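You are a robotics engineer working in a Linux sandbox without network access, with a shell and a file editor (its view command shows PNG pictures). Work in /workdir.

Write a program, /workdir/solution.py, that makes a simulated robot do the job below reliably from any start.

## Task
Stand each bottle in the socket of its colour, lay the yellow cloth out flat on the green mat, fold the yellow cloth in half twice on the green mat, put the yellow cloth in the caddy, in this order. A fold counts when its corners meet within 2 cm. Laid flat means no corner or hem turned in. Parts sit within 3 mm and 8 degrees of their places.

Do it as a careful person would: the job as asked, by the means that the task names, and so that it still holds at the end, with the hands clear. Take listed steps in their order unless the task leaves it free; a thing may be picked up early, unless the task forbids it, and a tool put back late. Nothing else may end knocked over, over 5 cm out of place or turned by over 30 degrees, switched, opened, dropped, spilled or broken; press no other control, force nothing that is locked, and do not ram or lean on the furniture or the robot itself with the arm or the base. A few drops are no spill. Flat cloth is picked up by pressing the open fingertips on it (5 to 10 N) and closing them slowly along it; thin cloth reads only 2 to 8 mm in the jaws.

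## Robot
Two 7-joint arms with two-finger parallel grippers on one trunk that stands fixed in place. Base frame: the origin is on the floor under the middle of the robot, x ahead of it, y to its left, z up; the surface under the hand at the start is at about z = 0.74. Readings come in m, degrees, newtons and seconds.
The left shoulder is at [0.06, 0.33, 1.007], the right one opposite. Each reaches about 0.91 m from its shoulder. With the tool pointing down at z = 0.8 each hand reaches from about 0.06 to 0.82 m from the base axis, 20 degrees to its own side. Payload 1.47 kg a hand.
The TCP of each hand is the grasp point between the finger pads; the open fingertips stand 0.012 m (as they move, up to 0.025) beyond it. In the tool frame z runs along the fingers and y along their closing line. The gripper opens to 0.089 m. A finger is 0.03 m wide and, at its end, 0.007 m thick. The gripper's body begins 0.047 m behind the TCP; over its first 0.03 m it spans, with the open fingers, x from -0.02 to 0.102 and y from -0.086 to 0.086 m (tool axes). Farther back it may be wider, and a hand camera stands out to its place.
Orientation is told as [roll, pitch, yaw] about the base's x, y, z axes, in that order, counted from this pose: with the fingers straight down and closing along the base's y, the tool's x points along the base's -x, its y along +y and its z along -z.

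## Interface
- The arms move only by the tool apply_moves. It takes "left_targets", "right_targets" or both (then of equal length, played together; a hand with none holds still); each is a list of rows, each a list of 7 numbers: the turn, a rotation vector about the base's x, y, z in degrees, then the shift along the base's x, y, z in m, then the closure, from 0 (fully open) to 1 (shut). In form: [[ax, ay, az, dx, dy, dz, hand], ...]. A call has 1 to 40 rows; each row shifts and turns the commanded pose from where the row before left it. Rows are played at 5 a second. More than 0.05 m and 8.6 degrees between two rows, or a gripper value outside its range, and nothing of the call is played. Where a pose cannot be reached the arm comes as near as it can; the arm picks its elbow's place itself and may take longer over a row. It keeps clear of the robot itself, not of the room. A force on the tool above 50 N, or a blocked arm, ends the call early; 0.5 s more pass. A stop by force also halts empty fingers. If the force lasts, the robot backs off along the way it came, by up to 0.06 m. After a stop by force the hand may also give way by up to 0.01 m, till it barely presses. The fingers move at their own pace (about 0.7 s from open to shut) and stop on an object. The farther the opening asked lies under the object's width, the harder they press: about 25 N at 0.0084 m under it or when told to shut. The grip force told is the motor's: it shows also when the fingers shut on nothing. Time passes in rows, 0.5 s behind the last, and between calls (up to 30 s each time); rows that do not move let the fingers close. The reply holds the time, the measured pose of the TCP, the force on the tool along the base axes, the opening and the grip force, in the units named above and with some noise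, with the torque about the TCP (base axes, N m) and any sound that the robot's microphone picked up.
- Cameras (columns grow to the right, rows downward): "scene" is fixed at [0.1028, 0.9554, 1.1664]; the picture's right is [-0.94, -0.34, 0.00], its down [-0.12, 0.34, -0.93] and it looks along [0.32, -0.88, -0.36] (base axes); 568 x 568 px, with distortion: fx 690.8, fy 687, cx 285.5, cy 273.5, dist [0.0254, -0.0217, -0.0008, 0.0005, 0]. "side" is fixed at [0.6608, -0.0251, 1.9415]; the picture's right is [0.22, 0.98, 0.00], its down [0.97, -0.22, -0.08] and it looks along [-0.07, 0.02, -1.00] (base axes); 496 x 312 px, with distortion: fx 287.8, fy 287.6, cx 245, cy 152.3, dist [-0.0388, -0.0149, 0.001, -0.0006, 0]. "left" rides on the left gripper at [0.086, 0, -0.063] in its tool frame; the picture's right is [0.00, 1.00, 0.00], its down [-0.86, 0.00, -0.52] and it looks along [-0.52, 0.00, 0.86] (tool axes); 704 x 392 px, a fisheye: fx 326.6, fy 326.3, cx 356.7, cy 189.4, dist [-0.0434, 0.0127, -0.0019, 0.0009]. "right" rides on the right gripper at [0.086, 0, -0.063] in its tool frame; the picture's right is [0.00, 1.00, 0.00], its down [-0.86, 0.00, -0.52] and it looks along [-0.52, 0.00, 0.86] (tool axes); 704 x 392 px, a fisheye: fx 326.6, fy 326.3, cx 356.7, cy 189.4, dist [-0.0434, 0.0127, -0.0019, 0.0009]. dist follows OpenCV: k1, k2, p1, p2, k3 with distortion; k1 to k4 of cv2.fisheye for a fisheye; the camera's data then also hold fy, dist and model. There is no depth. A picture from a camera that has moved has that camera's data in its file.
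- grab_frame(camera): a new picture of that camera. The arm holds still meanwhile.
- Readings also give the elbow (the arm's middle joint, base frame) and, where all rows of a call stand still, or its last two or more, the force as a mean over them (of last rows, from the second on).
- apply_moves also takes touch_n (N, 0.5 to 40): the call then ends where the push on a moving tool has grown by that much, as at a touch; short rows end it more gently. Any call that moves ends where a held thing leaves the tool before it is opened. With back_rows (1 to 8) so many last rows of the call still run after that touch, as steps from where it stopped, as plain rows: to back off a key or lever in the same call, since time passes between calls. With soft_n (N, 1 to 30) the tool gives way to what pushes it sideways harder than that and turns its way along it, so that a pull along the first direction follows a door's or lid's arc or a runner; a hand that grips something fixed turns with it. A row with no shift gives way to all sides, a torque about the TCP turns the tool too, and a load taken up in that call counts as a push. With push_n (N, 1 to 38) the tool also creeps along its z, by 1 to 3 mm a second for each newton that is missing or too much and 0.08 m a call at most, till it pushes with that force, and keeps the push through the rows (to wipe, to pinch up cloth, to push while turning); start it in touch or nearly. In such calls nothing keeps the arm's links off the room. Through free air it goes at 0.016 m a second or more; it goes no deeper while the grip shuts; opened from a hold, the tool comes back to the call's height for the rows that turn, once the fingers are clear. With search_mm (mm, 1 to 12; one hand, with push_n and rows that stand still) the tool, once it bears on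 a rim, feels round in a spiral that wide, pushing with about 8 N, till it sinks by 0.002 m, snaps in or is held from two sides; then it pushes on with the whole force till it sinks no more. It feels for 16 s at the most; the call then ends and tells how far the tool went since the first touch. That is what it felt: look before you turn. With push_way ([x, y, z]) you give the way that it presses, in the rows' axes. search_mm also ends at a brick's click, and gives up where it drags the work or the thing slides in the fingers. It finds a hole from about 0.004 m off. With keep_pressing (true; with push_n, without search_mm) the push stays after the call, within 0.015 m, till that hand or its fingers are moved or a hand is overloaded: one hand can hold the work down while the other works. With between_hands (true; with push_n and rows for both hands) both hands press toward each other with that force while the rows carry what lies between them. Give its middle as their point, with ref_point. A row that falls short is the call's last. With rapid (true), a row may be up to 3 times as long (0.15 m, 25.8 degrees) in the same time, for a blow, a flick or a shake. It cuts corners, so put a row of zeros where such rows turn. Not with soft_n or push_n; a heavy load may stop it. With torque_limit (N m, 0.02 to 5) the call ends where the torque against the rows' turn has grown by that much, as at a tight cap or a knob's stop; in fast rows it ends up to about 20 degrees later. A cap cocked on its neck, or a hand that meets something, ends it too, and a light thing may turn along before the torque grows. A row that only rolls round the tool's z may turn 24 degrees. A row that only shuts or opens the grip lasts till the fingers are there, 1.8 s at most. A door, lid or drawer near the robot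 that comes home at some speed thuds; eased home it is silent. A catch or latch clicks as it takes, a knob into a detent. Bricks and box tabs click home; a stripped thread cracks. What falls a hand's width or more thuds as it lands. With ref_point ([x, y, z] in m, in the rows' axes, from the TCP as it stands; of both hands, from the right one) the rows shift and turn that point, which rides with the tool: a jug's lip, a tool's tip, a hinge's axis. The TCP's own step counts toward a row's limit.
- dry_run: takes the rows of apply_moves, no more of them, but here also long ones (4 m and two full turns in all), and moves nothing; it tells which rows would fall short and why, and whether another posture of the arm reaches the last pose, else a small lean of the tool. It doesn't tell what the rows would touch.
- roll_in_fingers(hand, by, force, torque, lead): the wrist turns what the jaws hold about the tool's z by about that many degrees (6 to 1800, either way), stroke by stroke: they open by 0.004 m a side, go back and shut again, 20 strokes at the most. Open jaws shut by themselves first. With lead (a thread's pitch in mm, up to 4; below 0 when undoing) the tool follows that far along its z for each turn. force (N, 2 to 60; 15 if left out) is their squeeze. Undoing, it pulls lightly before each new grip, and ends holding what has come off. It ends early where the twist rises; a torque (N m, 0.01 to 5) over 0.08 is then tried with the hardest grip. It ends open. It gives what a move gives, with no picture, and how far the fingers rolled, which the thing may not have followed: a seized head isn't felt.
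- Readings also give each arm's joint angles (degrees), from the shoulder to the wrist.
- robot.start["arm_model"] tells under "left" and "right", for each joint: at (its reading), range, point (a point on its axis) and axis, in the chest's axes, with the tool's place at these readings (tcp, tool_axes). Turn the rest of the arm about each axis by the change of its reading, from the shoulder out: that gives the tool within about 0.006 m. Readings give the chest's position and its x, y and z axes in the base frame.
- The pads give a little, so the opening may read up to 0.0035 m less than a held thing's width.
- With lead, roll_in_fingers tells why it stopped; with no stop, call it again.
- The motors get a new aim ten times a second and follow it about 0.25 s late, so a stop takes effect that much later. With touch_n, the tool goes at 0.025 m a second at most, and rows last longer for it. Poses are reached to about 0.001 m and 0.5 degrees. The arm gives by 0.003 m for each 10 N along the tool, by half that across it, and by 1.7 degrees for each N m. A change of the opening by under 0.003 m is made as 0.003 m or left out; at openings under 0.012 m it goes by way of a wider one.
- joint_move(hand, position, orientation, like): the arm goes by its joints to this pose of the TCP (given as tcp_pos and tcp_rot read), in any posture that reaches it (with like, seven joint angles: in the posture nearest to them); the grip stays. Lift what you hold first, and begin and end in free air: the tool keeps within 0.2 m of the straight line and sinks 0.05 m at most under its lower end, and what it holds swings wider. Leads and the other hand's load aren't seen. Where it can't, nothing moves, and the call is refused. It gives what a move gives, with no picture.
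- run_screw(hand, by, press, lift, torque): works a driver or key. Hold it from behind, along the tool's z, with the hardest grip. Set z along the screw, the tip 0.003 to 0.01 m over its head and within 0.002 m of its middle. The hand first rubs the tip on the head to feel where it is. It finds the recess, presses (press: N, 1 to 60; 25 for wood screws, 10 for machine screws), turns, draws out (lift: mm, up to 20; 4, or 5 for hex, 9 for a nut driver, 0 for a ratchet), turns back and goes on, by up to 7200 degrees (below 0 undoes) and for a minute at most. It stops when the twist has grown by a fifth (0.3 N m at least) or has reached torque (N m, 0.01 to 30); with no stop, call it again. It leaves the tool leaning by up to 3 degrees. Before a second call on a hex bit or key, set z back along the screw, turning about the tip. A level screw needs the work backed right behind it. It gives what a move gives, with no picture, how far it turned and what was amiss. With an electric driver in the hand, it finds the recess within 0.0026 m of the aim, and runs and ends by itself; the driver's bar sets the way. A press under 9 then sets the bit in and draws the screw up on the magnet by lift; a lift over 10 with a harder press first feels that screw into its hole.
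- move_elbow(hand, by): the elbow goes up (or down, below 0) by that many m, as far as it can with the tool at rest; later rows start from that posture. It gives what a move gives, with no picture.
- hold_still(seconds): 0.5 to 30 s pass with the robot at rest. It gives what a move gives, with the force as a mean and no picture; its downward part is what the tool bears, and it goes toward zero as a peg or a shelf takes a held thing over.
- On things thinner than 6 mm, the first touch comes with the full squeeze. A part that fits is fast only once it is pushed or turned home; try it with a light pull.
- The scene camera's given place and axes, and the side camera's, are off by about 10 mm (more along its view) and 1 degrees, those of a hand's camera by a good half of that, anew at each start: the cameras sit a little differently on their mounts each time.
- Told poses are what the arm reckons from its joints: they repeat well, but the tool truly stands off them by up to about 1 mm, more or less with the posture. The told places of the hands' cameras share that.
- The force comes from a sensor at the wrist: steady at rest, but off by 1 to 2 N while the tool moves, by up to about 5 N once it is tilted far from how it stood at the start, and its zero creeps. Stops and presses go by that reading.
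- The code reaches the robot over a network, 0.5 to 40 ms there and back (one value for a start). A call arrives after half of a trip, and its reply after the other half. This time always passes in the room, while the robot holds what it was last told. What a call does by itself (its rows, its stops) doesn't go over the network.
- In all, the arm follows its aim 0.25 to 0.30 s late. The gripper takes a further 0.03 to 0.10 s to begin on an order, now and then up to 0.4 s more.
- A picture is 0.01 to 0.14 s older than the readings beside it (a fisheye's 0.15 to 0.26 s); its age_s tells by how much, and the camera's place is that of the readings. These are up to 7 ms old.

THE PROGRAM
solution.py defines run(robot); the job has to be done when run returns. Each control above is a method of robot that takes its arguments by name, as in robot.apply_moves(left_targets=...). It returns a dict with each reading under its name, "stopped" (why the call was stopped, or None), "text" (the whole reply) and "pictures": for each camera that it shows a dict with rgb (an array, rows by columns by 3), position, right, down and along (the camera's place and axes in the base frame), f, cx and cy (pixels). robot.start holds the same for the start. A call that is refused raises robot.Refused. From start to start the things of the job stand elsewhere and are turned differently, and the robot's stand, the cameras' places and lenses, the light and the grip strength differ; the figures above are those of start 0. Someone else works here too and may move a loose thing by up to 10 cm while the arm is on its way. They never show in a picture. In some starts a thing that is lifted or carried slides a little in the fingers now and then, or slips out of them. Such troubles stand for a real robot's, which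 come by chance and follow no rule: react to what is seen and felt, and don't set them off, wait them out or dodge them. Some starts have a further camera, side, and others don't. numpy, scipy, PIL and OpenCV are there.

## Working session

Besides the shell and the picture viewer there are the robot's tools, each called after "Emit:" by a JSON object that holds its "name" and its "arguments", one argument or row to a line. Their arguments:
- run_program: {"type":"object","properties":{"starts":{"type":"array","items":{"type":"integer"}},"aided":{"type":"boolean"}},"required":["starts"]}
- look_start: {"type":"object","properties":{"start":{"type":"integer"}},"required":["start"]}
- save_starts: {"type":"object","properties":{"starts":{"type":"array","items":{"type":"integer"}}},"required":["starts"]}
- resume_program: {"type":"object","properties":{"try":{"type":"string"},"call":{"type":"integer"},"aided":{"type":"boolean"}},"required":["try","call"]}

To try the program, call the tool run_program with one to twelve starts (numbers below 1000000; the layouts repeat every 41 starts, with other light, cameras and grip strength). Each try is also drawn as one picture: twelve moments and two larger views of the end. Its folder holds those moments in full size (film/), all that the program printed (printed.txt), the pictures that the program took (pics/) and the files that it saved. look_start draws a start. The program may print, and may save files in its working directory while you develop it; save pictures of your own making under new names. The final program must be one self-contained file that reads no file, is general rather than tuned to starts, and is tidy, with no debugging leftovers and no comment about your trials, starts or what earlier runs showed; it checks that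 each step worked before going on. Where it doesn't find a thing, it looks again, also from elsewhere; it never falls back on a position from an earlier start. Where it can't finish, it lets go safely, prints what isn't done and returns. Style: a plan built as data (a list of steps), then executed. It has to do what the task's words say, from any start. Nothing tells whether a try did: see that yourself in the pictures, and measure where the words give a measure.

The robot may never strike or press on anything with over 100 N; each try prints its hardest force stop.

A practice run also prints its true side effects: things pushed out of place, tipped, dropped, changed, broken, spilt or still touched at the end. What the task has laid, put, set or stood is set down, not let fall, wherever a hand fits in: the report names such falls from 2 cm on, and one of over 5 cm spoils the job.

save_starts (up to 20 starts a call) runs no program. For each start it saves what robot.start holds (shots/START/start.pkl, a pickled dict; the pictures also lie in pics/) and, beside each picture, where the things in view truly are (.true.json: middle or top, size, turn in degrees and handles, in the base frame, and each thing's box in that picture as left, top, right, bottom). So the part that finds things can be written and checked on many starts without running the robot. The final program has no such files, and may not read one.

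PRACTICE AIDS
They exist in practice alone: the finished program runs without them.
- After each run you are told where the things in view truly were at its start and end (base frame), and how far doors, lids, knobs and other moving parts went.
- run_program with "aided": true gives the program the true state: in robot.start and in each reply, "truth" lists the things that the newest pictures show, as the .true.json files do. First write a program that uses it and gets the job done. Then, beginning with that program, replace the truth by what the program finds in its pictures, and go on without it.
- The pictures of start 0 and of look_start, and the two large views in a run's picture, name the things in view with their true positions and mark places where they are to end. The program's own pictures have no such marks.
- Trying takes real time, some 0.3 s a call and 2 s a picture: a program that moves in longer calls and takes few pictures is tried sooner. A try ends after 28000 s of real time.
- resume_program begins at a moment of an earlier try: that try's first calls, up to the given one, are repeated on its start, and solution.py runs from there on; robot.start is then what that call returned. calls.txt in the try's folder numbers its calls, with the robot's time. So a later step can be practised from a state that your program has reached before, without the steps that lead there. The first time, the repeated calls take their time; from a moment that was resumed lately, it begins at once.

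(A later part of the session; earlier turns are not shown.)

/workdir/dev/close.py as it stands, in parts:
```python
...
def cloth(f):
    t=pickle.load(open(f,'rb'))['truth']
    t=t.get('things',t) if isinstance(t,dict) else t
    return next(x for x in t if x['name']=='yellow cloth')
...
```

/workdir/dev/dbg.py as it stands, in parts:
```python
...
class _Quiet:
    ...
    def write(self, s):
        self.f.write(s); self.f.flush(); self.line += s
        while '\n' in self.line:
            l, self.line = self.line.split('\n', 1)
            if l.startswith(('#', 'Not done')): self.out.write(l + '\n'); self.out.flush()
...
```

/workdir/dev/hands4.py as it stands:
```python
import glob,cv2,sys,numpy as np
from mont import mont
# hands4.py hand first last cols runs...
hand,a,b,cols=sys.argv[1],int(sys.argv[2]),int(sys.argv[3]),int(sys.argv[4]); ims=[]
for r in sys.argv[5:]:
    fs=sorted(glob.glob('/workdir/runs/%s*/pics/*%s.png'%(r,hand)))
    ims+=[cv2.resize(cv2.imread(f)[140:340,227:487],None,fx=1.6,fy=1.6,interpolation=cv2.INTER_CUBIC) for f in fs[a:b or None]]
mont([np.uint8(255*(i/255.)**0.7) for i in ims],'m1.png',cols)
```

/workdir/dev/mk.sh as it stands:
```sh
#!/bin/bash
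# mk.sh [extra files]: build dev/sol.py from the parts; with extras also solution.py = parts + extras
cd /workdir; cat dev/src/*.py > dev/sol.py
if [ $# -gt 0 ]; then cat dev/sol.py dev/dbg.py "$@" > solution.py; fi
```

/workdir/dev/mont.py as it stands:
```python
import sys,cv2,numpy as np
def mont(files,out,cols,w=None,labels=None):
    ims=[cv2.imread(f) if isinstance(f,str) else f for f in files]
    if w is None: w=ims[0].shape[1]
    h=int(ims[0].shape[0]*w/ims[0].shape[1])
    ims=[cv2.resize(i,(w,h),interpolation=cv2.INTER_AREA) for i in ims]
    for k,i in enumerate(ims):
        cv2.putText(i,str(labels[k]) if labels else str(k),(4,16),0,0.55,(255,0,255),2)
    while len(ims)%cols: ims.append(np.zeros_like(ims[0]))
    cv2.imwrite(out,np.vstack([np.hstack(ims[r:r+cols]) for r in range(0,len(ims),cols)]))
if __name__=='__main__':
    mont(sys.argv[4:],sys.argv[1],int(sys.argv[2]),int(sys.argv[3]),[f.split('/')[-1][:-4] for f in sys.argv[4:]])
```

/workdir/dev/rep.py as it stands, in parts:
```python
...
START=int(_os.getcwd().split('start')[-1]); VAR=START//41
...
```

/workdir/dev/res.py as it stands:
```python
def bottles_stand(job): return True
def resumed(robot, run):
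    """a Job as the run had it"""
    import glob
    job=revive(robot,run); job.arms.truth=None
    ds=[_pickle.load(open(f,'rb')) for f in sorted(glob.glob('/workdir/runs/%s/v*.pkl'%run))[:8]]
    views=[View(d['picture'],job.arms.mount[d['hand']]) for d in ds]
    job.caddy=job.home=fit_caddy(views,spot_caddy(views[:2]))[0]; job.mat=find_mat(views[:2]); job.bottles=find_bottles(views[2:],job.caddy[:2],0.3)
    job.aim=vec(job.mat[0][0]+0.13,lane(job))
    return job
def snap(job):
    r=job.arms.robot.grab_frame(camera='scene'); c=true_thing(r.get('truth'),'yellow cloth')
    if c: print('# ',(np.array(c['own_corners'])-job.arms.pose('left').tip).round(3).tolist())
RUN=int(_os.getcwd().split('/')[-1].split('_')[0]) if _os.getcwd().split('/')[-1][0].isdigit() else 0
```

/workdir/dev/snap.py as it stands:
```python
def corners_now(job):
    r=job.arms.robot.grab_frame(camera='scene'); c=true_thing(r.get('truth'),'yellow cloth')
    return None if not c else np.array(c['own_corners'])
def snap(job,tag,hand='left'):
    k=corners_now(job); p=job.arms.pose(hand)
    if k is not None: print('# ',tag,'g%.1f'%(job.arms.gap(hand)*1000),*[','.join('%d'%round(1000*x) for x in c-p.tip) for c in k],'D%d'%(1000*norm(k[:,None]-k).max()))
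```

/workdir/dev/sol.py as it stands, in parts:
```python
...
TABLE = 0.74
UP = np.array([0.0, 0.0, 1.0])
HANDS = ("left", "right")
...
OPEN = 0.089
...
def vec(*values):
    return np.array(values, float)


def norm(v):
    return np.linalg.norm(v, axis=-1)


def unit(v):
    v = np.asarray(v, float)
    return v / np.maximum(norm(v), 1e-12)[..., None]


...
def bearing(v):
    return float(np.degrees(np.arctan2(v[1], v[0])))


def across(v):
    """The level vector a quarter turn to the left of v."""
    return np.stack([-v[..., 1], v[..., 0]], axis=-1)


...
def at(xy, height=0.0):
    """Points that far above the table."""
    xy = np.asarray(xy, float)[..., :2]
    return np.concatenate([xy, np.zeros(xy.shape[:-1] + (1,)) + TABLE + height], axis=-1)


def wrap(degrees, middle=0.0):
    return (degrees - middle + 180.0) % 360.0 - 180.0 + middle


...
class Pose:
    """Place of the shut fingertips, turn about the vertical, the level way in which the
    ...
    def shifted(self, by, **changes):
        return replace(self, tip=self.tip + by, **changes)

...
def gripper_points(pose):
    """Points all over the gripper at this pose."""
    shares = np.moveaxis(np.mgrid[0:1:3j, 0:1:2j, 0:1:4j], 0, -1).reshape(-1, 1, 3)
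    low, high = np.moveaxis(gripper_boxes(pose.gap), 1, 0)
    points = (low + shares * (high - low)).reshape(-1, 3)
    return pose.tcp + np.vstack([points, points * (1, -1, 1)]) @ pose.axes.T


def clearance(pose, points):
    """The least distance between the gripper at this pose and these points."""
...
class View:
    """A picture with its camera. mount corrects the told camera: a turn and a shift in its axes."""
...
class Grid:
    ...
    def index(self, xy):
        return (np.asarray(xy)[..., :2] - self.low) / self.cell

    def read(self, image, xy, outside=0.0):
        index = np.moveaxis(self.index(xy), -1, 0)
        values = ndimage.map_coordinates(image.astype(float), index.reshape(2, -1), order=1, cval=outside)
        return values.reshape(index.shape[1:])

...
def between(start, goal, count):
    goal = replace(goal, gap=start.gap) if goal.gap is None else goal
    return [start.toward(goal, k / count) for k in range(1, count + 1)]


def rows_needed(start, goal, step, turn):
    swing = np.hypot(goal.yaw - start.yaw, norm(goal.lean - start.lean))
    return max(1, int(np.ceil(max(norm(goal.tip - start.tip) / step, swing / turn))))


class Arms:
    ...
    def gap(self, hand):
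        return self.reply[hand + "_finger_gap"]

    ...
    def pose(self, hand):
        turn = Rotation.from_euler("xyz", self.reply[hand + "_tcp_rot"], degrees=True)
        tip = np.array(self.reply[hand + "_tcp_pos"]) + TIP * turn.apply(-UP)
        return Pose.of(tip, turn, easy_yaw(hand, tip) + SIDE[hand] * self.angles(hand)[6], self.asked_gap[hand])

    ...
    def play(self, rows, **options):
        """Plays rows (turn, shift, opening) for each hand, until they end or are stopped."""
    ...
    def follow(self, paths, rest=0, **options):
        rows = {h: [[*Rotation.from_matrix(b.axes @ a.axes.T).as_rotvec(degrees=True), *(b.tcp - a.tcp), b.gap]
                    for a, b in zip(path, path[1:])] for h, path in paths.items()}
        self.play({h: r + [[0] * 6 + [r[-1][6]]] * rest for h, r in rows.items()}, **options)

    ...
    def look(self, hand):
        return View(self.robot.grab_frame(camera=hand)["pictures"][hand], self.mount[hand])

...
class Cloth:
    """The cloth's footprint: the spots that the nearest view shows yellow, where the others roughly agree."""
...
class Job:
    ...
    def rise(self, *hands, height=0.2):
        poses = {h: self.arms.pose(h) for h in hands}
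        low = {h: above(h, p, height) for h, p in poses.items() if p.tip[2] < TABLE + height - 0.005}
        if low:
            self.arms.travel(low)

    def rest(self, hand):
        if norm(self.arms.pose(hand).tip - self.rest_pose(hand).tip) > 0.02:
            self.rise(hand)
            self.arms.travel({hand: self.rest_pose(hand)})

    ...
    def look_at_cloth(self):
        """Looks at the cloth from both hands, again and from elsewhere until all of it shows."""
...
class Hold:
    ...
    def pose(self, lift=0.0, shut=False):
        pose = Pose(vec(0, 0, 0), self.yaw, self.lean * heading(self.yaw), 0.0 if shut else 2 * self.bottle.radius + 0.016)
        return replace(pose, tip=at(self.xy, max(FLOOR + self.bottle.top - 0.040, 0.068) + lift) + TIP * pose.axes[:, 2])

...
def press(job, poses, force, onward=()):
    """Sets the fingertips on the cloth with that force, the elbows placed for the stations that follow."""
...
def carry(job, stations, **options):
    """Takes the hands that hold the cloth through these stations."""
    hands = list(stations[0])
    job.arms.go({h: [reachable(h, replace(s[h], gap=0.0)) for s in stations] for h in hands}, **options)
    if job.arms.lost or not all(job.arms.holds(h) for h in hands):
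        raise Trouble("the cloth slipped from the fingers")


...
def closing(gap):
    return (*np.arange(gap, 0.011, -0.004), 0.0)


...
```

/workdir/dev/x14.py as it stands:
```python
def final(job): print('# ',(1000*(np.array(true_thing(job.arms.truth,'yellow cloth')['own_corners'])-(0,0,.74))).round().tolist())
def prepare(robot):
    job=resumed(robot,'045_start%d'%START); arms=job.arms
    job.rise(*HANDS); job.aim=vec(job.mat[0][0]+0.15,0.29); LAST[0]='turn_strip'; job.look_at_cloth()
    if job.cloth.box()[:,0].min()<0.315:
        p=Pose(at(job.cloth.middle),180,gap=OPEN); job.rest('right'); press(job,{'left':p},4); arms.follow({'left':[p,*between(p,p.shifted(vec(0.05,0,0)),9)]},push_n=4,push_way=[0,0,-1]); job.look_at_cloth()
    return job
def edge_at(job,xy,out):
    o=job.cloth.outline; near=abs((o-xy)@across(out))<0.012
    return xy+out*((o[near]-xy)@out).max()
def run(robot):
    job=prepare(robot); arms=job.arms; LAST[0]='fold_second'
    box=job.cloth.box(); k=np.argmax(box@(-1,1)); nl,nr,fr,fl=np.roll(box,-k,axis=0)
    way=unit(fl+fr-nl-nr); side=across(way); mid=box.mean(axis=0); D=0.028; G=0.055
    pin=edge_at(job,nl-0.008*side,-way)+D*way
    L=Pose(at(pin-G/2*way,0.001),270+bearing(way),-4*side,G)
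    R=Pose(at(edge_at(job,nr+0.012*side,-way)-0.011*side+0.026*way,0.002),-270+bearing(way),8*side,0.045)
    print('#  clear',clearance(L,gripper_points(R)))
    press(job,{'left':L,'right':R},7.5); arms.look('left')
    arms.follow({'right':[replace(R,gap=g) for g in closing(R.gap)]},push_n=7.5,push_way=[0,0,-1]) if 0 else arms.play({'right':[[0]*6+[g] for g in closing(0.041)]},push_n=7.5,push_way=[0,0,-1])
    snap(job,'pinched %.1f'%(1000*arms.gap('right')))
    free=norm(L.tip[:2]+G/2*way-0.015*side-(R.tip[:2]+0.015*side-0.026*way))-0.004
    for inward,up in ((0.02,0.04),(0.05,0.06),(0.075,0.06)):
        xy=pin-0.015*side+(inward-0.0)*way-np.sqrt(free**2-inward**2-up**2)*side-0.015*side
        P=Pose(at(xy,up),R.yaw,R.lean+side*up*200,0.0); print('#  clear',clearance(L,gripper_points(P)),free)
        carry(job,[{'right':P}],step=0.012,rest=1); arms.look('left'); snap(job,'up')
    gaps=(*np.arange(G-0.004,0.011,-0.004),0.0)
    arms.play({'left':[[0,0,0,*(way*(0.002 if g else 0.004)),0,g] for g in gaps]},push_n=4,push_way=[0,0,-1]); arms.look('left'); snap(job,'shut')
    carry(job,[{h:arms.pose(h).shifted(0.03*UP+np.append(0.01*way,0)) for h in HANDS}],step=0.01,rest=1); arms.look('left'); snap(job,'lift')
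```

Emit:
{"name": "resume_program", "arguments": {
  "try": "097_start83",
  "call": 101,
  "aided": true
}}

```text
start 83: the program ran to its end; ended at 213 s after 28 calls; force stops 0; side effects: care cloth is still touched; picture: runs/114_start83/film.png
truly, at the start (base frame, m): bike wash bottle middle [0.368, -0.117, 0.803], turned -110.0 degrees; wet lube bottle middle [0.36, -0.039, 0.799], turned -97.0 degrees; chain cleaner bottle middle [0.37, 0.035, 0.798], turned -84.0 degrees; dry lube bottle middle [0.472, 0.037, 0.799], turned -70.0 degrees; frame polish bottle middle [0.465, -0.035, 0.794], turned -70.0 degrees; tyre sealant bottle middle [0.474, -0.115, 0.801], turned -70.0 degrees; yellow cloth middle [0.503, 0.299, 0.76], its own corners [[0.525, 0.154, 0.741], [0.514, 0.3, 0.741], [0.388, 0.401, 0.741], [0.598, 0.312, 0.741]], 30% lying open; green mat top [0.56, 0.125, 0.74], turned -90.0 degrees; caddy top [0.425, -0.041, 0.744], turned -90.0 degrees; folded red jersey middle [0.455, -0.375, 0.771], turned -89.0 degrees; care caddy middle [0.46, -0.075, 0.755], turned -90.0 degrees; folded red jersey middle [0.465, -0.37, 0.75], turned -91.0 degrees
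truly, at the end (base frame, m): bike wash bottle middle [0.368, -0.117, 0.803], turned -110.0 degrees; wet lube bottle middle [0.36, -0.039, 0.799], turned -97.0 degrees; chain cleaner bottle middle [0.37, 0.035, 0.798], turned -84.0 degrees; dry lube bottle middle [0.472, 0.037, 0.799], turned -70.0 degrees; frame polish bottle middle [0.465, -0.035, 0.794], turned -70.0 degrees; tyre sealant bottle middle [0.474, -0.115, 0.801], turned -70.0 degrees; yellow cloth middle [0.452, 0.397, 0.774], its own corners [[0.387, 0.469, 0.792], [0.386, 0.47, 0.786], [0.385, 0.472, 0.786], [0.39, 0.395, 0.814]], 18% lying open; green mat top [0.56, 0.125, 0.74], turned -90.0 degrees; caddy top [0.425, -0.041, 0.744], turned -90.0 degrees; new bearing middle [0.588, 0.613, 0.762], turned -90.0 degrees; scrap tin middle [0.675, 0.575, 0.754], turned -90.0 degrees; red junior jersey middle [0.773, 0.35, 0.772], its own corners (two of the hem, then the upper outer ends) [[0.694, 0.345, 0.741], [0.766, 0.354, 0.741], [0.822, 0.251, 0.741], [0.718, 0.426, 0.741]], the middle of its top edge [0.857, 0.327, 0.745], 21% lying open; care caddy middle [0.46, -0.075, 0.755], turned -90.0 degrees; red steerer sleeve middle [0.59, 0.83, 0.765], turned -90.0 degrees; short black stem middle [0.78, 0.623, 0.778], turned 0.0 degrees
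# look 2 turn_strip A0.29 box 159 165 167 178 f8 s15 |0.28 z 19 8 8 9 d 5 14 xy 5 9 t189
#  clear 0.06782451541881196
#  pinched 2.5 g55.5 -7,-13,18 -1,0,7 -3,4,6 -18,-55,11 D61
#  clear 0.08139548544948635 0.13974260034863786
#  up g55.5 0,-13,25 0,-1,11 0,0,9 -6,-71,34 D75
#  clear 0.07892226778725786 0.13974260034863786
#  up g55.5 8,-9,27 1,0,13 1,0,11 13,-67,55 D81
#  clear 0.07127135949010971 0.13974260034863786
#  up g55.5 14,-6,27 1,-1,12 1,0,10 28,-60,62 D83
#  shut g3.2 0,0,20 0,2,15 -1,3,14 1,-70,49 D80
#  lift g3.2 1,1,21 0,2,15 -1,4,15 4,-73,43 D82
```

```bash
cd /workdir/dev; python3 hands4.py left 1 0 3 114; cd ..; head -3 runs/110_start83/calls.txt; grep -n "resum" runs/110_start83/* -l 2>/dev/null | head; ls runs/110_start83; ls runs/109_start44/pics | head -3; ls runs/110_start83/pics | head -3; sed -n 88,93p runs/110_start83/calls.txt
```

```text
1 1.8 s joint_move
2 7.8 s apply_moves
3 7.8 s grab_frame
runs/110_start83/solution.py
calls.txt
film
film.png
log.txt
pics
printed.txt
solution.py
v001.pkl
v002.pkl
v003.pkl
v004.pkl
v005.pkl
v006.pkl
v007.pkl
v008.pkl
v009.pkl
v010.pkl
v011.pkl
150_left.json
150_left.png
151_right.json
116_left.json
116_left.png
117_right.json
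88 170.9 s joint_move
89 174.3 s apply_moves
90 176.8 s apply_moves
91 182.2 s apply_moves
92 182.2 s grab_frame
93 182.2 s grab_frame
```

View /workdir/dev/m1.png

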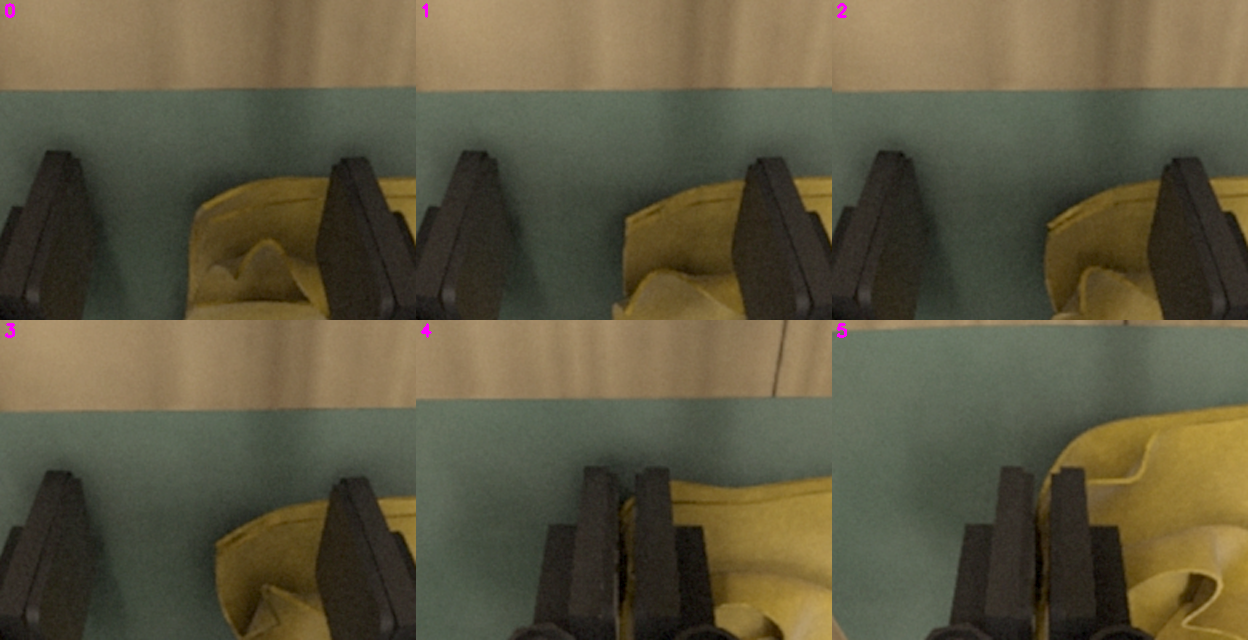

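Emit:
{"name": "resume_program", "arguments": {
  "try": "067_start83",
  "call": 90,
  "aided": true
}}

```text
start 83: the program crashed; ended at 221 s after 27 calls; force stops 0; side effects: care dry lube is still touched; picture: runs/115_start83/film.png
truly, at the start (base frame, m): bike wash bottle middle [0.368, -0.117, 0.803], turned -110.0 degrees; wet lube bottle middle [0.36, -0.039, 0.799], turned -97.0 degrees; chain cleaner bottle middle [0.37, 0.035, 0.798], turned -84.0 degrees; dry lube bottle middle [0.472, 0.037, 0.799], turned -70.0 degrees; frame polish bottle middle [0.465, -0.035, 0.794], turned -70.0 degrees; tyre sealant bottle middle [0.474, -0.115, 0.801], turned -70.0 degrees; yellow cloth middle [0.503, 0.299, 0.76], its own corners [[0.525, 0.154, 0.741], [0.514, 0.3, 0.741], [0.388, 0.401, 0.741], [0.598, 0.312, 0.741]], 30% lying open; green mat top [0.56, 0.125, 0.74], turned -90.0 degrees; caddy top [0.425, -0.041, 0.744], turned -90.0 degrees; folded red jersey middle [0.455, -0.375, 0.771], turned -89.0 degrees; care caddy middle [0.46, -0.075, 0.755], turned -90.0 degrees; folded red jersey middle [0.465, -0.37, 0.75], turned -91.0 degrees
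truly, at the end (base frame, m): bike wash bottle middle [0.368, -0.117, 0.803], turned -110.0 degrees; wet lube bottle middle [0.36, -0.039, 0.799], turned -97.0 degrees; chain cleaner bottle middle [0.37, 0.035, 0.798], turned -84.0 degrees; dry lube bottle middle [0.473, 0.036, 0.799], turned -67.0 degrees; frame polish bottle middle [0.465, -0.035, 0.794], turned -70.0 degrees; tyre sealant bottle middle [0.474, -0.115, 0.801], turned -70.0 degrees; yellow cloth middle [0.501, 0.277, 0.742], its own corners [[0.325, 0.274, 0.747], [0.607, 0.405, 0.748], [0.61, 0.409, 0.749], [0.329, 0.275, 0.741]], 52% lying open; green mat top [0.56, 0.125, 0.74], turned -90.0 degrees; caddy top [0.425, -0.041, 0.744], turned -90.0 degrees; care caddy middle [0.46, -0.075, 0.755], turned -90.0 degrees; red junior jersey middle [0.773, 0.35, 0.772], its own corners (two of the hem, then the upper outer ends) [[0.694, 0.345, 0.741], [0.766, 0.354, 0.741], [0.822, 0.251, 0.741], [0.718, 0.426, 0.741]], the middle of its top edge [0.857, 0.327, 0.745], 21% lying open; new bearing middle [0.588, 0.613, 0.762], turned -90.0 degrees
# look 2 turn_strip A0.53 box 157 161 313 321 f8 s8 |0.51 z 8 9 9 1 d 4 8 xy 4 4 t182
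# look 4 turn_strip A0.53 box 156 160 317 320 f7 s2 |0.52 z 8 8 9 1 d 5 8 xy 4 5 t202
#  clear 0.04606545565981282
#  pinched 0.0 g55.5 -3,5,4 279,138,5 282,142,6 2,7,-2 D316
#  clear 0.05554961829603991 0.1154942301118464
Traceback (most recent call last):
  File "solution.py", line 1844, in run
    carry(job,[{'right':P}],step=0.012,rest=1); arms.look('left'); snap(job,'up')
    ~~~~~^^^^^^^^^^^^^^^^^^^^^^^^^^^^^^^^^^^^^
  File "solution.py", line 1248, in carry
    raise Trouble("the cloth slipped from the fingers")
<run_path>.Trouble: the cloth slipped from the fingers
```

```bash
cd /workdir/dev; python3 hands4.py left 2 0 3 115
```

```text
(no output)
```

View /workdir/dev/m1.png

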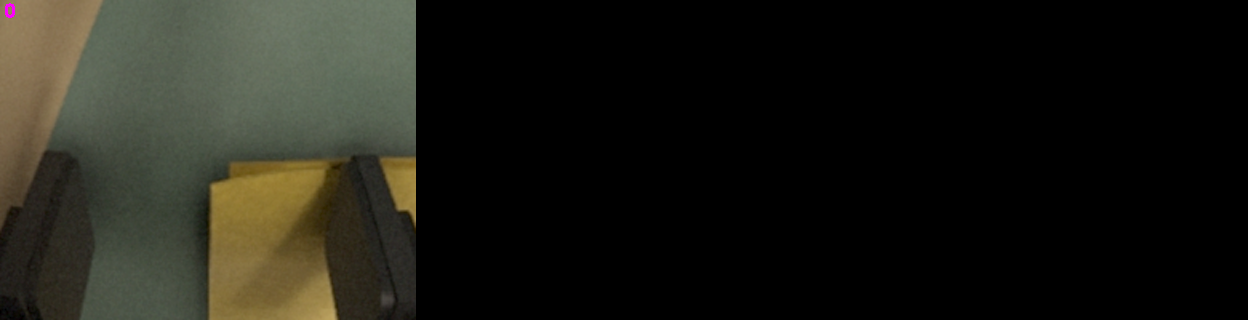

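```bash
cd /workdir; for r in 090 095 098; do python3 - <<EOF
a=open('runs/109_start44/calls.txt').read().split('\n'); b=open('runs/${r}_start44/calls.txt').read().split('\n')
n=0
while n<min(len(a),len(b)) and a[n]==b[n]: n+=1
print('$r',n,a[n-3:n+3])
EOF
done; grep -n "221\.[0-9] s grab" runs/109_start44/calls.txt
sed -i 's/-0.011\*side+0.026\*way,0.002),-270+bearing(way),8\*side,0.045)/+0.004*side+0.026*way,0.0),-270+bearing(way),0*side,0.045)/; s/R.lean+side\*up\*200/R.lean+side*up*300/' dev/x14.py; dev/mk.sh dev/rep.py dev/res.py dev/snap.py dev/x14.py
```

```text
090 114 ['112 204.4 s apply_moves', '113 205.6 s apply_moves', '114 206.8 s apply_moves', '115 213.3 s apply_moves', '116 216.0 s apply_moves', '117 217.4 s apply_moves']
095 91 ['89 165.4 s apply_moves', '90 165.4 s grab_frame', '91 165.5 s grab_frame', '92 168.8 s apply_moves', '93 171.3 s apply_moves', '94 172.7 s apply_moves']
098 91 ['89 165.4 s apply_moves', '90 165.4 s grab_frame', '91 165.5 s grab_frame', '92 168.8 s apply_moves', '93 171.3 s apply_moves', '94 172.7 s apply_moves']
120:120 221.2 s grab_frame
121:121 221.2 s grab_frame
```

Emit:
{"name": "resume_program", "arguments": {
  "try": "090_start44",
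  "call": 114,
  "aided": true
}}

```text
start 44: the program ran to its end; ended at 283 s after 53 calls; force stops 0; side effects: care cloth is still touched; picture: runs/116_start44/film.png
truly, at the start (base frame, m): bike wash bottle middle [0.318, -0.117, 0.803], turned -110.0 degrees; wet lube bottle middle [0.31, -0.039, 0.799], turned -97.0 degrees; chain cleaner bottle middle [0.32, 0.035, 0.798], turned -84.0 degrees; dry lube bottle middle [0.422, 0.037, 0.799], turned -70.0 degrees; frame polish bottle middle [0.415, -0.035, 0.794], turned -70.0 degrees; tyre sealant bottle middle [0.424, -0.115, 0.801], turned -70.0 degrees; yellow cloth middle [0.466, 0.319, 0.761], its own corners [[0.502, 0.196, 0.743], [0.498, 0.315, 0.741], [0.348, 0.428, 0.741], [0.551, 0.316, 0.746]], 30% lying open; green mat top [0.51, 0.125, 0.74], turned -90.0 degrees; caddy top [0.375, -0.041, 0.744], turned -90.0 degrees; folded red jersey middle [0.405, -0.375, 0.771], turned -89.0 degrees; folded red jersey middle [0.415, -0.371, 0.75], turned -91.0 degrees; care caddy middle [0.41, -0.075, 0.755], turned -90.0 degrees
truly, at the end (base frame, m): bike wash bottle middle [0.318, -0.117, 0.803], turned -110.0 degrees; wet lube bottle middle [0.31, -0.039, 0.799], turned -97.0 degrees; chain cleaner bottle middle [0.32, 0.035, 0.798], turned -84.0 degrees; dry lube bottle middle [0.422, 0.037, 0.799], turned -70.0 degrees; yellow cloth middle [0.446, 0.287, 0.758], its own corners [[0.325, 0.354, 0.782], [0.592, 0.323, 0.75], [0.593, 0.325, 0.749], [0.296, 0.35, 0.745]], 38% lying open; green mat top [0.51, 0.125, 0.74], turned -90.0 degrees; new bearing middle [0.538, 0.613, 0.762], turned -90.0 degrees; red junior jersey middle [0.723, 0.349, 0.772],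 its own corners (two of the hem, then the upper outer ends) [[0.644, 0.345, 0.741], [0.716, 0.353, 0.741], [0.772, 0.251, 0.741], [0.668, 0.426, 0.741]], the middle of its top edge [0.807, 0.327, 0.745], 21% lying open; scrap tin middle [0.625, 0.575, 0.754], turned -90.0 degrees; care caddy middle [0.41, -0.075, 0.755], turned -90.0 degrees
# look 2 turn_strip A0.52 box 156 158 315 317 f6 s1 |0.51 z 11 10 9 5 d 2 7 xy 2 3 t218
# look 4 turn_strip A0.53 box 156 160 315 317 f7 s1 |0.51 z 11 10 9 5 d 1 6 xy 1 2 t245
#  clear 0.01649751342069497
#  pinched 4.8 g55.5 2,7,4 302,-42,11 302,-41,10 5,6,2 D304
#  clear 0.031505809949721325 0.1013138073146785
#  up g55.5 3,2,7 302,-42,11 302,-41,10 5,3,2 D302
#  clear 0.029280703618648776 0.1013138073146785
#  up g55.5 6,-1,10 302,-41,11 302,-40,10 6,3,2 D299
#  clear 0.017500000000000016 0.1013138073146785
#  up g55.5 7,-8,9 302,-42,11 302,-41,10 6,1,2 D299
#  shut g1.9 0,-8,10 277,-40,8 278,-38,7 -14,2,-1 D294
#  lift g1.9 0,-8,10 267,-39,-22 268,-37,-23 -29,-12,-27 D298
```

```bash
cd /workdir/dev; python3 hands4.py left 2 0 3 116
```

```text
(no output)
```

View /workdir/dev/m1.png

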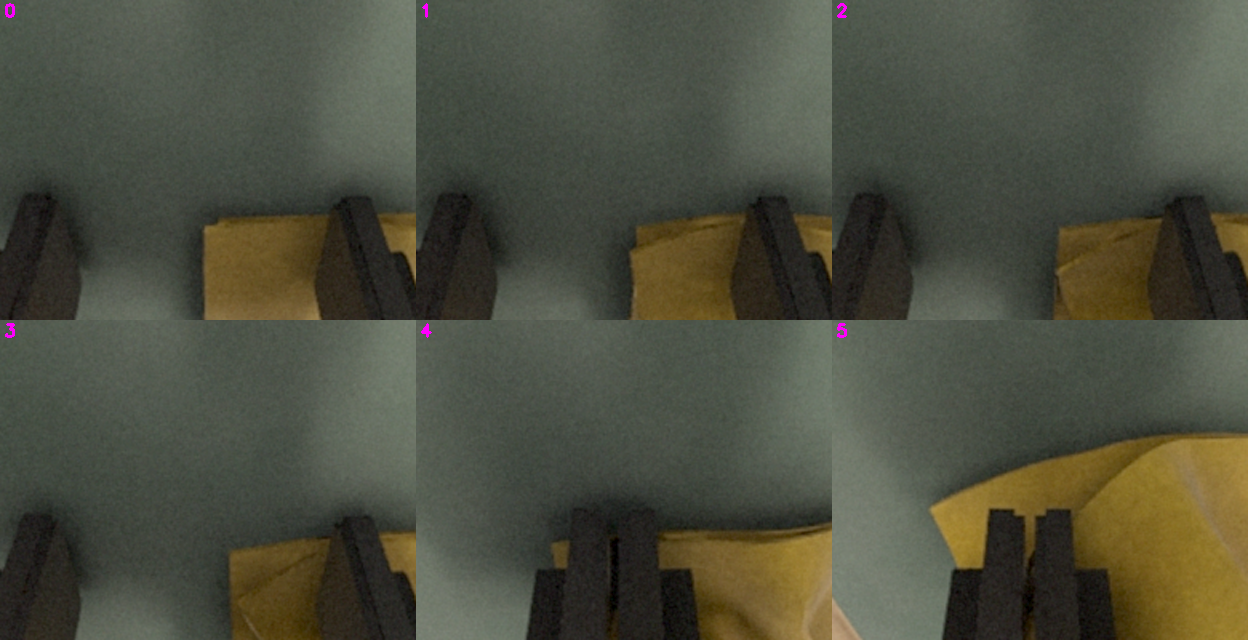

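```bash
cd /workdir; python3 - <<'EOF'
s=open('dev/x14.py').read()
i=s.index('def run(robot)')
s=s[:i]+'''
def load(arms,way,tag):
    F,M=np.array(arms.reply['left_force']),np.array(arms.reply['left_moment'])
    print('#  ',tag,'F',F,'M',M,'off %.1f'%(1000*(np.cross(UP,M)[:2]@way)/max(abs(F[2]),1)),'z %.1f'%(1000*(arms.pose('left').tip[2]-TABLE)))
def run(robot):
    job=prepare(robot); arms=job.arms; LAST[0]='fold_second'
    box=job.cloth.box(); k=np.argmax(box@(-1,1)); nl,nr,fr,fl=np.roll(box,-k,axis=0)
    way=unit(fl+fr-nl-nr); side=across(way); mid=box.mean(axis=0); D=0.028; G=0.045
    pin=edge_at(job,nl-0.011*side,-way)+D*way
    def Lp(g,t): return Pose(at(pin-g/2*way,t/2),270+bearing(way),way*min(np.degrees(t/(g+0.007)),10),g)
    L=Lp(G,0.0)
    R=Pose(at(edge_at(job,nr+0.012*side,-way)+0.024*way,0.0),-270+bearing(way),0*side,0.04)
    print('#  clear',clearance(L,gripper_points(R)))
    press(job,{'left':L,'right':R},7.5); load(arms,way,'t0')
    arms.play({'right':[[0]*6+[g] for g in closing(0.036)]},push_n=7.5,push_way=[0,0,-1])
    snap(job,'pinched %.1f'%(1000*arms.gap('right')))
    free=norm(pin-0.015*side-(R.tip[:2]+0.015*side-0.026*way))-0.002
    stations=[]
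    for inward,up in ((0.0,0.03),(0.045,0.06)):
        xy=pin-0.015*side+(inward-0.0)*way-np.sqrt(free**2-inward**2-up**2)*side-0.015*side
        P=Pose(at(xy,up),R.yaw,R.lean+side*up*300,0.0); print('#  clear',clearance(L,gripper_points(P)),free); stations.append({'right':P})
    carry(job,stations,step=0.012,rest=1); arms.look('left'); snap(job,'up')
    last=L
    for t in (0.001,0.002,0.003,0.004,0.0025):
        p=Lp(G,t); arms.follow({'left':[last,p]},rest=3,push_n=6,push_way=[0,0,-1]); last=p; load(arms,way,'t%.1f'%(1000*t))
    for gaps in ((0.04,0.036,0.032,0.028,0.024,0.02),(0.016,0.012,0.0)):
        path=[last]+[Lp(g,0.0025) for g in gaps]; last=path[-1]
        arms.follow({'left':path},push_n=6,push_way=[0,0,-1]); arms.look('left'); snap(job,'shut'); load(arms,way,'')
    carry(job,[{h:arms.pose(h).shifted(0.03*UP+np.append(0.01*way,0)) for h in HANDS}],step=0.01,rest=1); arms.look('left'); snap(job,'lift')
    carry(job,[{h:arms.pose(h).shifted(0.05*UP+np.append(0.03*way,0)) for h in HANDS}],step=0.01,rest=1); arms.look('left'); snap(job,'lift')
'''
open('dev/x14.py','w').write(s)
EOF
dev/mk.sh dev/rep.py dev/res.py dev/snap.py dev/x14.py; grep -n "grab_frame" runs/116_start44/calls.txt | sed -n '/^1[1-4]/p'
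```

```text
11:11 19.6 s grab_frame
14:14 25.0 s grab_frame
120:120 218.8 s grab_frame
121:121 218.9 s grab_frame
138:138 245.3 s grab_frame
139:139 245.3 s grab_frame
```

Emit:
{"name": "resume_program", "arguments": {
  "try": "090_start44",
  "call": 114,
  "aided": true
}}

```text
start 44: the program crashed; ended at 262 s after 33 calls; force stops 0; side effects: none; picture: runs/117_start44/film.png
truly, at the start (base frame, m): bike wash bottle middle [0.318, -0.117, 0.803], turned -110.0 degrees; wet lube bottle middle [0.31, -0.039, 0.799], turned -97.0 degrees; chain cleaner bottle middle [0.32, 0.035, 0.798], turned -84.0 degrees; dry lube bottle middle [0.422, 0.037, 0.799], turned -70.0 degrees; frame polish bottle middle [0.415, -0.035, 0.794], turned -70.0 degrees; tyre sealant bottle middle [0.424, -0.115, 0.801], turned -70.0 degrees; yellow cloth middle [0.466, 0.319, 0.761], its own corners [[0.502, 0.196, 0.743], [0.498, 0.315, 0.741], [0.348, 0.428, 0.741], [0.551, 0.316, 0.746]], 30% lying open; green mat top [0.51, 0.125, 0.74], turned -90.0 degrees; caddy top [0.375, -0.041, 0.744], turned -90.0 degrees; folded red jersey middle [0.405, -0.375, 0.771], turned -89.0 degrees; folded red jersey middle [0.415, -0.371, 0.75], turned -91.0 degrees; care caddy middle [0.41, -0.075, 0.755], turned -90.0 degrees
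truly, at the end (base frame, m): bike wash bottle middle [0.318, -0.117, 0.803], turned -110.0 degrees; wet lube bottle middle [0.31, -0.039, 0.799], turned -97.0 degrees; chain cleaner bottle middle [0.32, 0.035, 0.798], turned -84.0 degrees; dry lube bottle middle [0.422, 0.037, 0.799], turned -70.0 degrees; frame polish bottle middle [0.415, -0.035, 0.794], turned -70.0 degrees; tyre sealant bottle middle [0.424, -0.115, 0.801], turned -70.0 degrees; yellow cloth middle [0.444, 0.283, 0.742], its own corners [[0.295, 0.372, 0.751], [0.605, 0.338, 0.75], [0.606, 0.34, 0.749], [0.298, 0.371, 0.745]], 51% lying open; green mat top [0.51, 0.125, 0.74], turned -90.0 degrees; caddy top [0.375, -0.041, 0.744], turned -90.0 degrees; care caddy middle [0.41, -0.075, 0.755], turned -90.0 degrees; new bearing middle [0.538, 0.613, 0.762], turned -90.0 degrees; scrap tin middle [0.625, 0.575, 0.754], turned -90.0 degrees; red junior jersey middle [0.723, 0.349, 0.772], its own corners (two of the hem, then the upper outer ends) [[0.644, 0.345, 0.741], [0.716, 0.353, 0.741], [0.772, 0.251, 0.741], [0.668, 0.426, 0.741]], the middle of its top edge [0.807, 0.327, 0.745], 21% lying open
# look 2 turn_strip A0.53 box 156 158 316 317 f6 s1 |0.51 z 11 10 9 5 d 2 7 xy 2 3 t218
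# look 4 turn_strip A0.53 box 156 159 314 319 f8 s2 |0.51 z 11 10 9 5 d 2 7 xy 2 3 t245
#  clear 0.009252188260556501
Traceback (most recent call last):
  File "solution.py", line 1842, in run
    press(job,{'left':L,'right':R},7.5); load(arms,way,'t0')
    ~~~~~^^^^^^^^^^^^^^^^^^^^^^^^^^^^^^
  File "solution.py", line 1229, in press
    arms.go({h: p.shifted(0.003 * UP) for h, p in poses.items()}, step=0.004, touch_n=3)
    ~~~~~~~^^^^^^^^^^^^^^^^^^^^^^^^^^^^^^^^^^^^^^^^^^^^^^^^^^^^^^^^^^^^^^^^^^^^^^^^^^^^^
  File "solution.py", line 438, in go
    self.follow(self.paths(ways, step, turn), **options)
    ~~~~~~~~~~~^^^^^^^^^^^^^^^^^^^^^^^^^^^^^^^^^^^^^^^^^
  File "solution.py", line 1790, in _fol
    _follow(self,paths,rest,**o)
    ~~~~~~~^^^^^^^^^^^^^^^^^^^^^
  File "solution.py", line 434, in follow
    self.play({h: r + [[0] * 6 + [r[-1][6]]] * rest for h, r in rows.items()}, **options)
    ~~~~~~~~~^^^^^^^^^^^^^^^^^^^^^^^^^^^^^^^^^^^^^^^^^^^^^^^^^^^^^^^^^^^^^^^^^^^^^^^^^^^^
  File "solution.py", line 1689, in _log_play
    _play(self, rows, **options)
    ~~~~~^^^^^^^^^^^^^^^^^^^^^^^
  File "solution.py", line 419, in play
    raise Trouble("an arm fell short of its way")
<run_path>.Trouble: an arm fell short of its way
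```

```bash
cd /workdir/dev; python3 hands4.py left 2 0 3 117
```

```text
Traceback (most recent call last):
  File "/workdir/dev/hands4.py", line 8, in <module>
    mont([np.uint8(255*(i/255.)**0.7) for i in ims],'m1.png',cols)
    ~~~~^^^^^^^^^^^^^^^^^^^^^^^^^^^^^^^^^^^^^^^^^^^^^^^^^^^^^^^^^^
  File "/workdir/dev/mont.py", line 4, in mont
    if w is None: w=ims[0].shape[1]
                    ~~~^^^
IndexError: list index out of range
```

View /workdir/dev/m1.png

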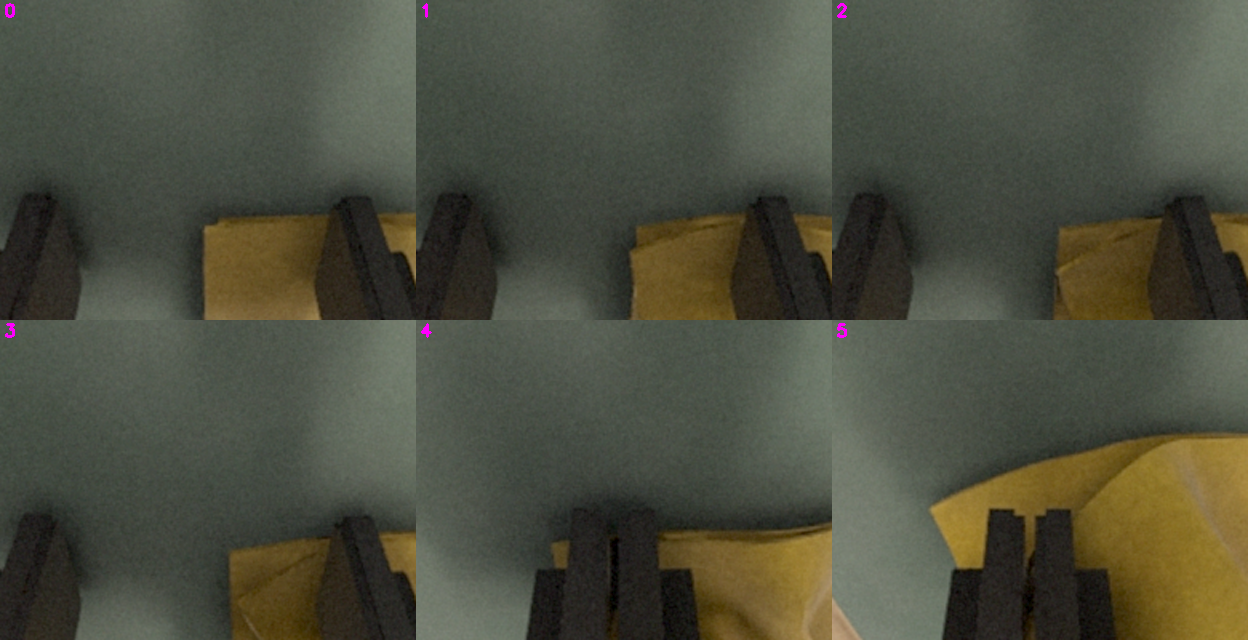

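```bash
cd /workdir; tail -4 runs/117_start44/log.txt | cut -c1-420; grep -n "n3 " runs/116_start44/log.txt | cut -c1-330 | tail -8
```

```text
   . n3 t257.9 r1 l[0.3118, 0.3731, 0.9095] y253 l[3.0, -0.0] F[-0.3, -0.3, -0.2] g41.1 b[0.54 1.17] p[0.54 1.17] r[0.3188, 0.2095, 0.9096] y-261 l[3.0, 0.0] F[0.1, -0.5, 0.4] g34.8 b[-0.17  1.27] p[-0.17  1.27] 
   . n2 t259.1 r1 l[0.295, 0.3609, 0.8845] y265 l[-0.0, -0.0] F[0.0, -0.1, -0.1] g45.1 b[0.53 1.18] p[0.53 1.18] r[0.3032, 0.2263, 0.8847] y-275 l[-0.0, 0.0] F[-0.3, -0.2, 0.3] g40.0 b[-0.15  1.26] p[-0.15  1.26] 
   . n4 t261.2 r1 l[0.2956, 0.3601, 0.7541] y265 l[-0.0, -0.0] F[0.0, -0.1, -0.3] g45.1 b[0.62 1.03] p[0.54 1.21] r[0.3043, 0.2264, 0.7544] y-275 l[-0.0, 0.0] F[0.3, -0.5, 0.5] g40.0 b[-0.1   1.22] p[-0.11  1.22] 
   . n3 t262.2 r1 l[0.2956, 0.361, 0.7513] y265 l[0.0, 0.0] F[-0.2, -0.2, 0.1] g45.1 b[0.62 1.03] p[0.62 1.03] r[0.304, 0.2261, 0.746] y-275 l[0.0, -0.0] F[0.2, -0.4, 0.4] g40.0 b[-0.1   1.21] p[-0.1   1.21]  left hand out of reach, approached as far as the arm can: row 2 (row 2: the arm would meet the robot
17:   . n3 t234.0 r1 l[0.4216, 0.2802, 0.7387] y180 l[0.0, -0.0] F[0.0, 0.0, 0.0] g88.4 b[0.46 1.27] p[0.47 1.27] 
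22:   . n3 t243.6 r1 l[0.421, 0.4224, 1.0395] y180 l[19.0, 0.0] F[-0.1, -0.2, -0.1] g25.9 b[0.54 1.2 ] p[0.53 1.2 ] r[0.3872, 0.0377, 1.0491] y-180 l[18.0, 0.0] F[0.1, -0.6, 0.3] g26.6 b[-0.3   1.32] p[-0.3   1.32] 
27:   . n3 t250.3 r1 l[0.3846, 0.4325, 1.0225] y198 l[17.0, -1.0] F[0.0, -0.3, -0.1] g22.6 b[0.52 1.18] p[0.52 1.18] r[0.3874, 0.1352, 1.0211] y-200 l[17.0, -0.0] F[-0.2, -0.7, 0.8] g21.5 b[-0.26  1.3 ] p[-0.27  1.3 ] 
28:   . n3 t252.2 r1 l[0.3586, 0.4139, 0.9849] y216 l[12.0, -2.0] F[0.0, -0.1, 0.0] g31.8 b[0.5  1.19] p[0.5  1.19] r[0.3642, 0.1619, 0.9843] y-221 l[13.0, -0.0] F[0.0, -0.4, 0.2] g26.6 b[-0.23  1.3 ] p[-0.23  1.3 ] 
29:   . n3 t254.4 r1 l[0.3327, 0.3956, 0.9476] y234 l[8.0, -3.0] F[-0.2, -0.2, -0.1] g40.3 b[0.48 1.2 ] p[0.48 1.2 ] r[0.3415, 0.188, 0.9469] y-241 l[8.0, -0.0] F[0.2, -0.4, 0.8] g34.8 b[-0.2   1.28] p[-0.2   1.28] 
30:   . n3 t256.5 r1 l[0.3063, 0.377, 0.9106] y253 l[3.0, -4.0] F[-0.2, 0.0, 0.0] g49.6 b[0.46 1.21] p[0.46 1.21] r[0.3185, 0.2149, 0.9089] y-262 l[3.0, -0.0] F[0.1, -0.4, 0.5] g40.7 b[-0.17  1.27] p[-0.16  1.27] 
34:   . n3 t262.4 r2 l[0.2888, 0.366, 0.7437] y265 l[-1.0, -4.0] F[0.0, 0.2, 0.1] g54.8 b[0.6  1.06] p[0.6  1.05] r[0.3036, 0.2318, 0.7433] y-275 l[-0.0, 0.0] F[0.1, -0.5, 0.5] g44.8 b[-0.1   1.21] p[-0.1   1.21] 
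35:   . n3 t263.6 r3 l[0.2896, 0.366, 0.7393] y265 l[-0.0, -4.0] F[0.4, -0.5, 6.3] g55.5 b[0.6  1.06] p[0.6  1.06] r[0.3042, 0.2331, 0.7401] y-275 l[-0.0, 0.0] F[-0.5, -1.9, 7.7] g45.5 b[-0.1   1.21] p[-0.1   1.21] 
```

```bash
cd /workdir; python3 - <<'EOF'
s=open('dev/x14.py').read()
i=s.index('def prepare'); j=s.index('def edge_at')
s=s[:i]+'''def saved_look(job,run,a):
    ds=[_pickle.load(open('/workdir/runs/%s/v%03d.pkl'%(run,k),'rb')) for k in (a,a+1)]
    job.cloth=Cloth([View(d['picture'],d['mount']) for d in ds],job.mat); job.aim=job.cloth.middle
def prepare(robot,axis=-15):
    job=resumed(robot,'045_start%d'%START); arms=job.arms
    job.rise(*HANDS); job.aim=vec(job.mat[0][0]+0.15,0.29); LAST[0]='turn_strip'; job.look_at_cloth()
    for _ in range(2):
        box=job.cloth.box(); along=max(box-np.roll(box,1,axis=0),key=norm); miss=wrap(2*(bearing(along)-axis))/2
        goal=vec(job.mat[0][0]+0.205,job.mat[1][1]-0.185)
        if abs(miss)<7 and norm(goal-box.mean(axis=0))<0.02: break
        a,b=Pose(at(box.mean(axis=0)),180+0.65*miss,gap=OPEN),Pose(at(goal+0.008*unit(goal-box.mean(axis=0))),180-0.65*miss,gap=OPEN)
        job.rest('right'); press(job,{'left':a},4); arms.follow({'left':[a,*between(a,b,rows_needed(a,b,0.006,4.5))]},push_n=4,push_way=[0,0,-1]); job.aim=goal; job.look_at_cloth()
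    return job
'''+s[j:]
s=s.replace('def Lp(g,t): return Pose(at(pin-g/2*way,t/2),270+bearing(way),way*min(np.degrees(t/(g+0.007)),10),g)','def Lp(g,t): return Pose(at(pin-g/2*way,t/2),270+bearing(way),way*min(np.degrees(t/(g+0.007)),10)-1.5*side,g)')
open('dev/x14.py','w').write(s)
EOF
dev/mk.sh dev/rep.py dev/res.py dev/snap.py dev/x14.py
```

```text
(no output)
```

Emit:
{"name": "resume_program", "arguments": {
  "try": "090_start44",
  "call": 114,
  "aided": true
}}

```text
start 44: the program crashed; ended at 271 s after 38 calls; force stops 0; side effects: care cloth is still touched; picture: runs/118_start44/film.png
truly, at the start (base frame, m): bike wash bottle middle [0.318, -0.117, 0.803], turned -110.0 degrees; wet lube bottle middle [0.31, -0.039, 0.799], turned -97.0 degrees; chain cleaner bottle middle [0.32, 0.035, 0.798], turned -84.0 degrees; dry lube bottle middle [0.422, 0.037, 0.799], turned -70.0 degrees; frame polish bottle middle [0.415, -0.035, 0.794], turned -70.0 degrees; tyre sealant bottle middle [0.424, -0.115, 0.801], turned -70.0 degrees; yellow cloth middle [0.466, 0.319, 0.761], its own corners [[0.502, 0.196, 0.743], [0.498, 0.315, 0.741], [0.348, 0.428, 0.741], [0.551, 0.316, 0.746]], 30% lying open; green mat top [0.51, 0.125, 0.74], turned -90.0 degrees; caddy top [0.375, -0.041, 0.744], turned -90.0 degrees; folded red jersey middle [0.405, -0.375, 0.771], turned -89.0 degrees; folded red jersey middle [0.415, -0.371, 0.75], turned -91.0 degrees; care caddy middle [0.41, -0.075, 0.755], turned -90.0 degrees
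truly, at the end (base frame, m): bike wash bottle middle [0.318, -0.117, 0.803], turned -110.0 degrees; wet lube bottle middle [0.31, -0.039, 0.799], turned -97.0 degrees; chain cleaner bottle middle [0.32, 0.035, 0.798], turned -84.0 degrees; dry lube bottle middle [0.422, 0.037, 0.799], turned -70.0 degrees; frame polish bottle middle [0.415, -0.035, 0.794], turned -70.0 degrees; tyre sealant bottle middle [0.424, -0.115, 0.801], turned -70.0 degrees; yellow cloth middle [0.435, 0.3, 0.742], its own corners [[0.296, 0.403, 0.743], [0.6, 0.338, 0.75], [0.601, 0.339, 0.749], [0.299, 0.402, 0.741]], 51% lying open; green mat top [0.51, 0.125, 0.74], turned -90.0 degrees; caddy top [0.375, -0.041, 0.744], turned -90.0 degrees; new bearing middle [0.538, 0.613, 0.762], turned -90.0 degrees; care caddy middle [0.41, -0.075, 0.755], turned -90.0 degrees; scrap tin middle [0.625, 0.575, 0.754], turned -90.0 degrees; red junior jersey middle [0.723, 0.349, 0.772], its own corners (two of the hem, then the upper outer ends) [[0.644, 0.345, 0.741], [0.716, 0.353, 0.741], [0.772, 0.251, 0.741], [0.668, 0.426, 0.741]], the middle of its top edge [0.807, 0.327, 0.745], 21% lying open
# look 2 turn_strip A0.53 box 157 157 316 317 f6 s1 |0.51 z 11 10 9 5 d 2 7 xy 2 3 t218
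# look 4 turn_strip A0.52 box 157 159 309 318 f8 s1 |0.51 z 10 10 9 4 d 1 6 xy 1 2 t243
#  clear 0.013120497640060992
#   t0 F [ 0.7 -0.3  6.3] M [-0.03 -0.18 -0.01] off 29.0 z 0.2
#  pinched 1.9 g44.4 -3,8,3 301,-57,10 302,-56,9 0,7,1 D311
#  clear 0.028122179241836853 0.10503733071855409
#  clear 0.032288297905451346 0.10503733071855409
Traceback (most recent call last):
  File "solution.py", line 1857, in run
    carry(job,stations,step=0.012,rest=1); arms.look('left'); snap(job,'up')
    ~~~~~^^^^^^^^^^^^^^^^^^^^^^^^^^^^^^^^
  File "solution.py", line 1248, in carry
    raise Trouble("the cloth slipped from the fingers")
<run_path>.Trouble: the cloth slipped from the fingers
```

```bash
cd /workdir/dev; python3 hands4.py left -5 0 3 118; grep -n "grab_frame" ../runs/118_start44/calls.txt | sed -n '/^1[1-6]/p' | head -8
```

```text
11:11 19.6 s grab_frame
14:14 25.0 s grab_frame
120:120 218.8 s grab_frame
121:121 218.9 s grab_frame
136:136 243.5 s grab_frame
137:137 243.6 s grab_frame
151:151 268.1 s grab_frame
```

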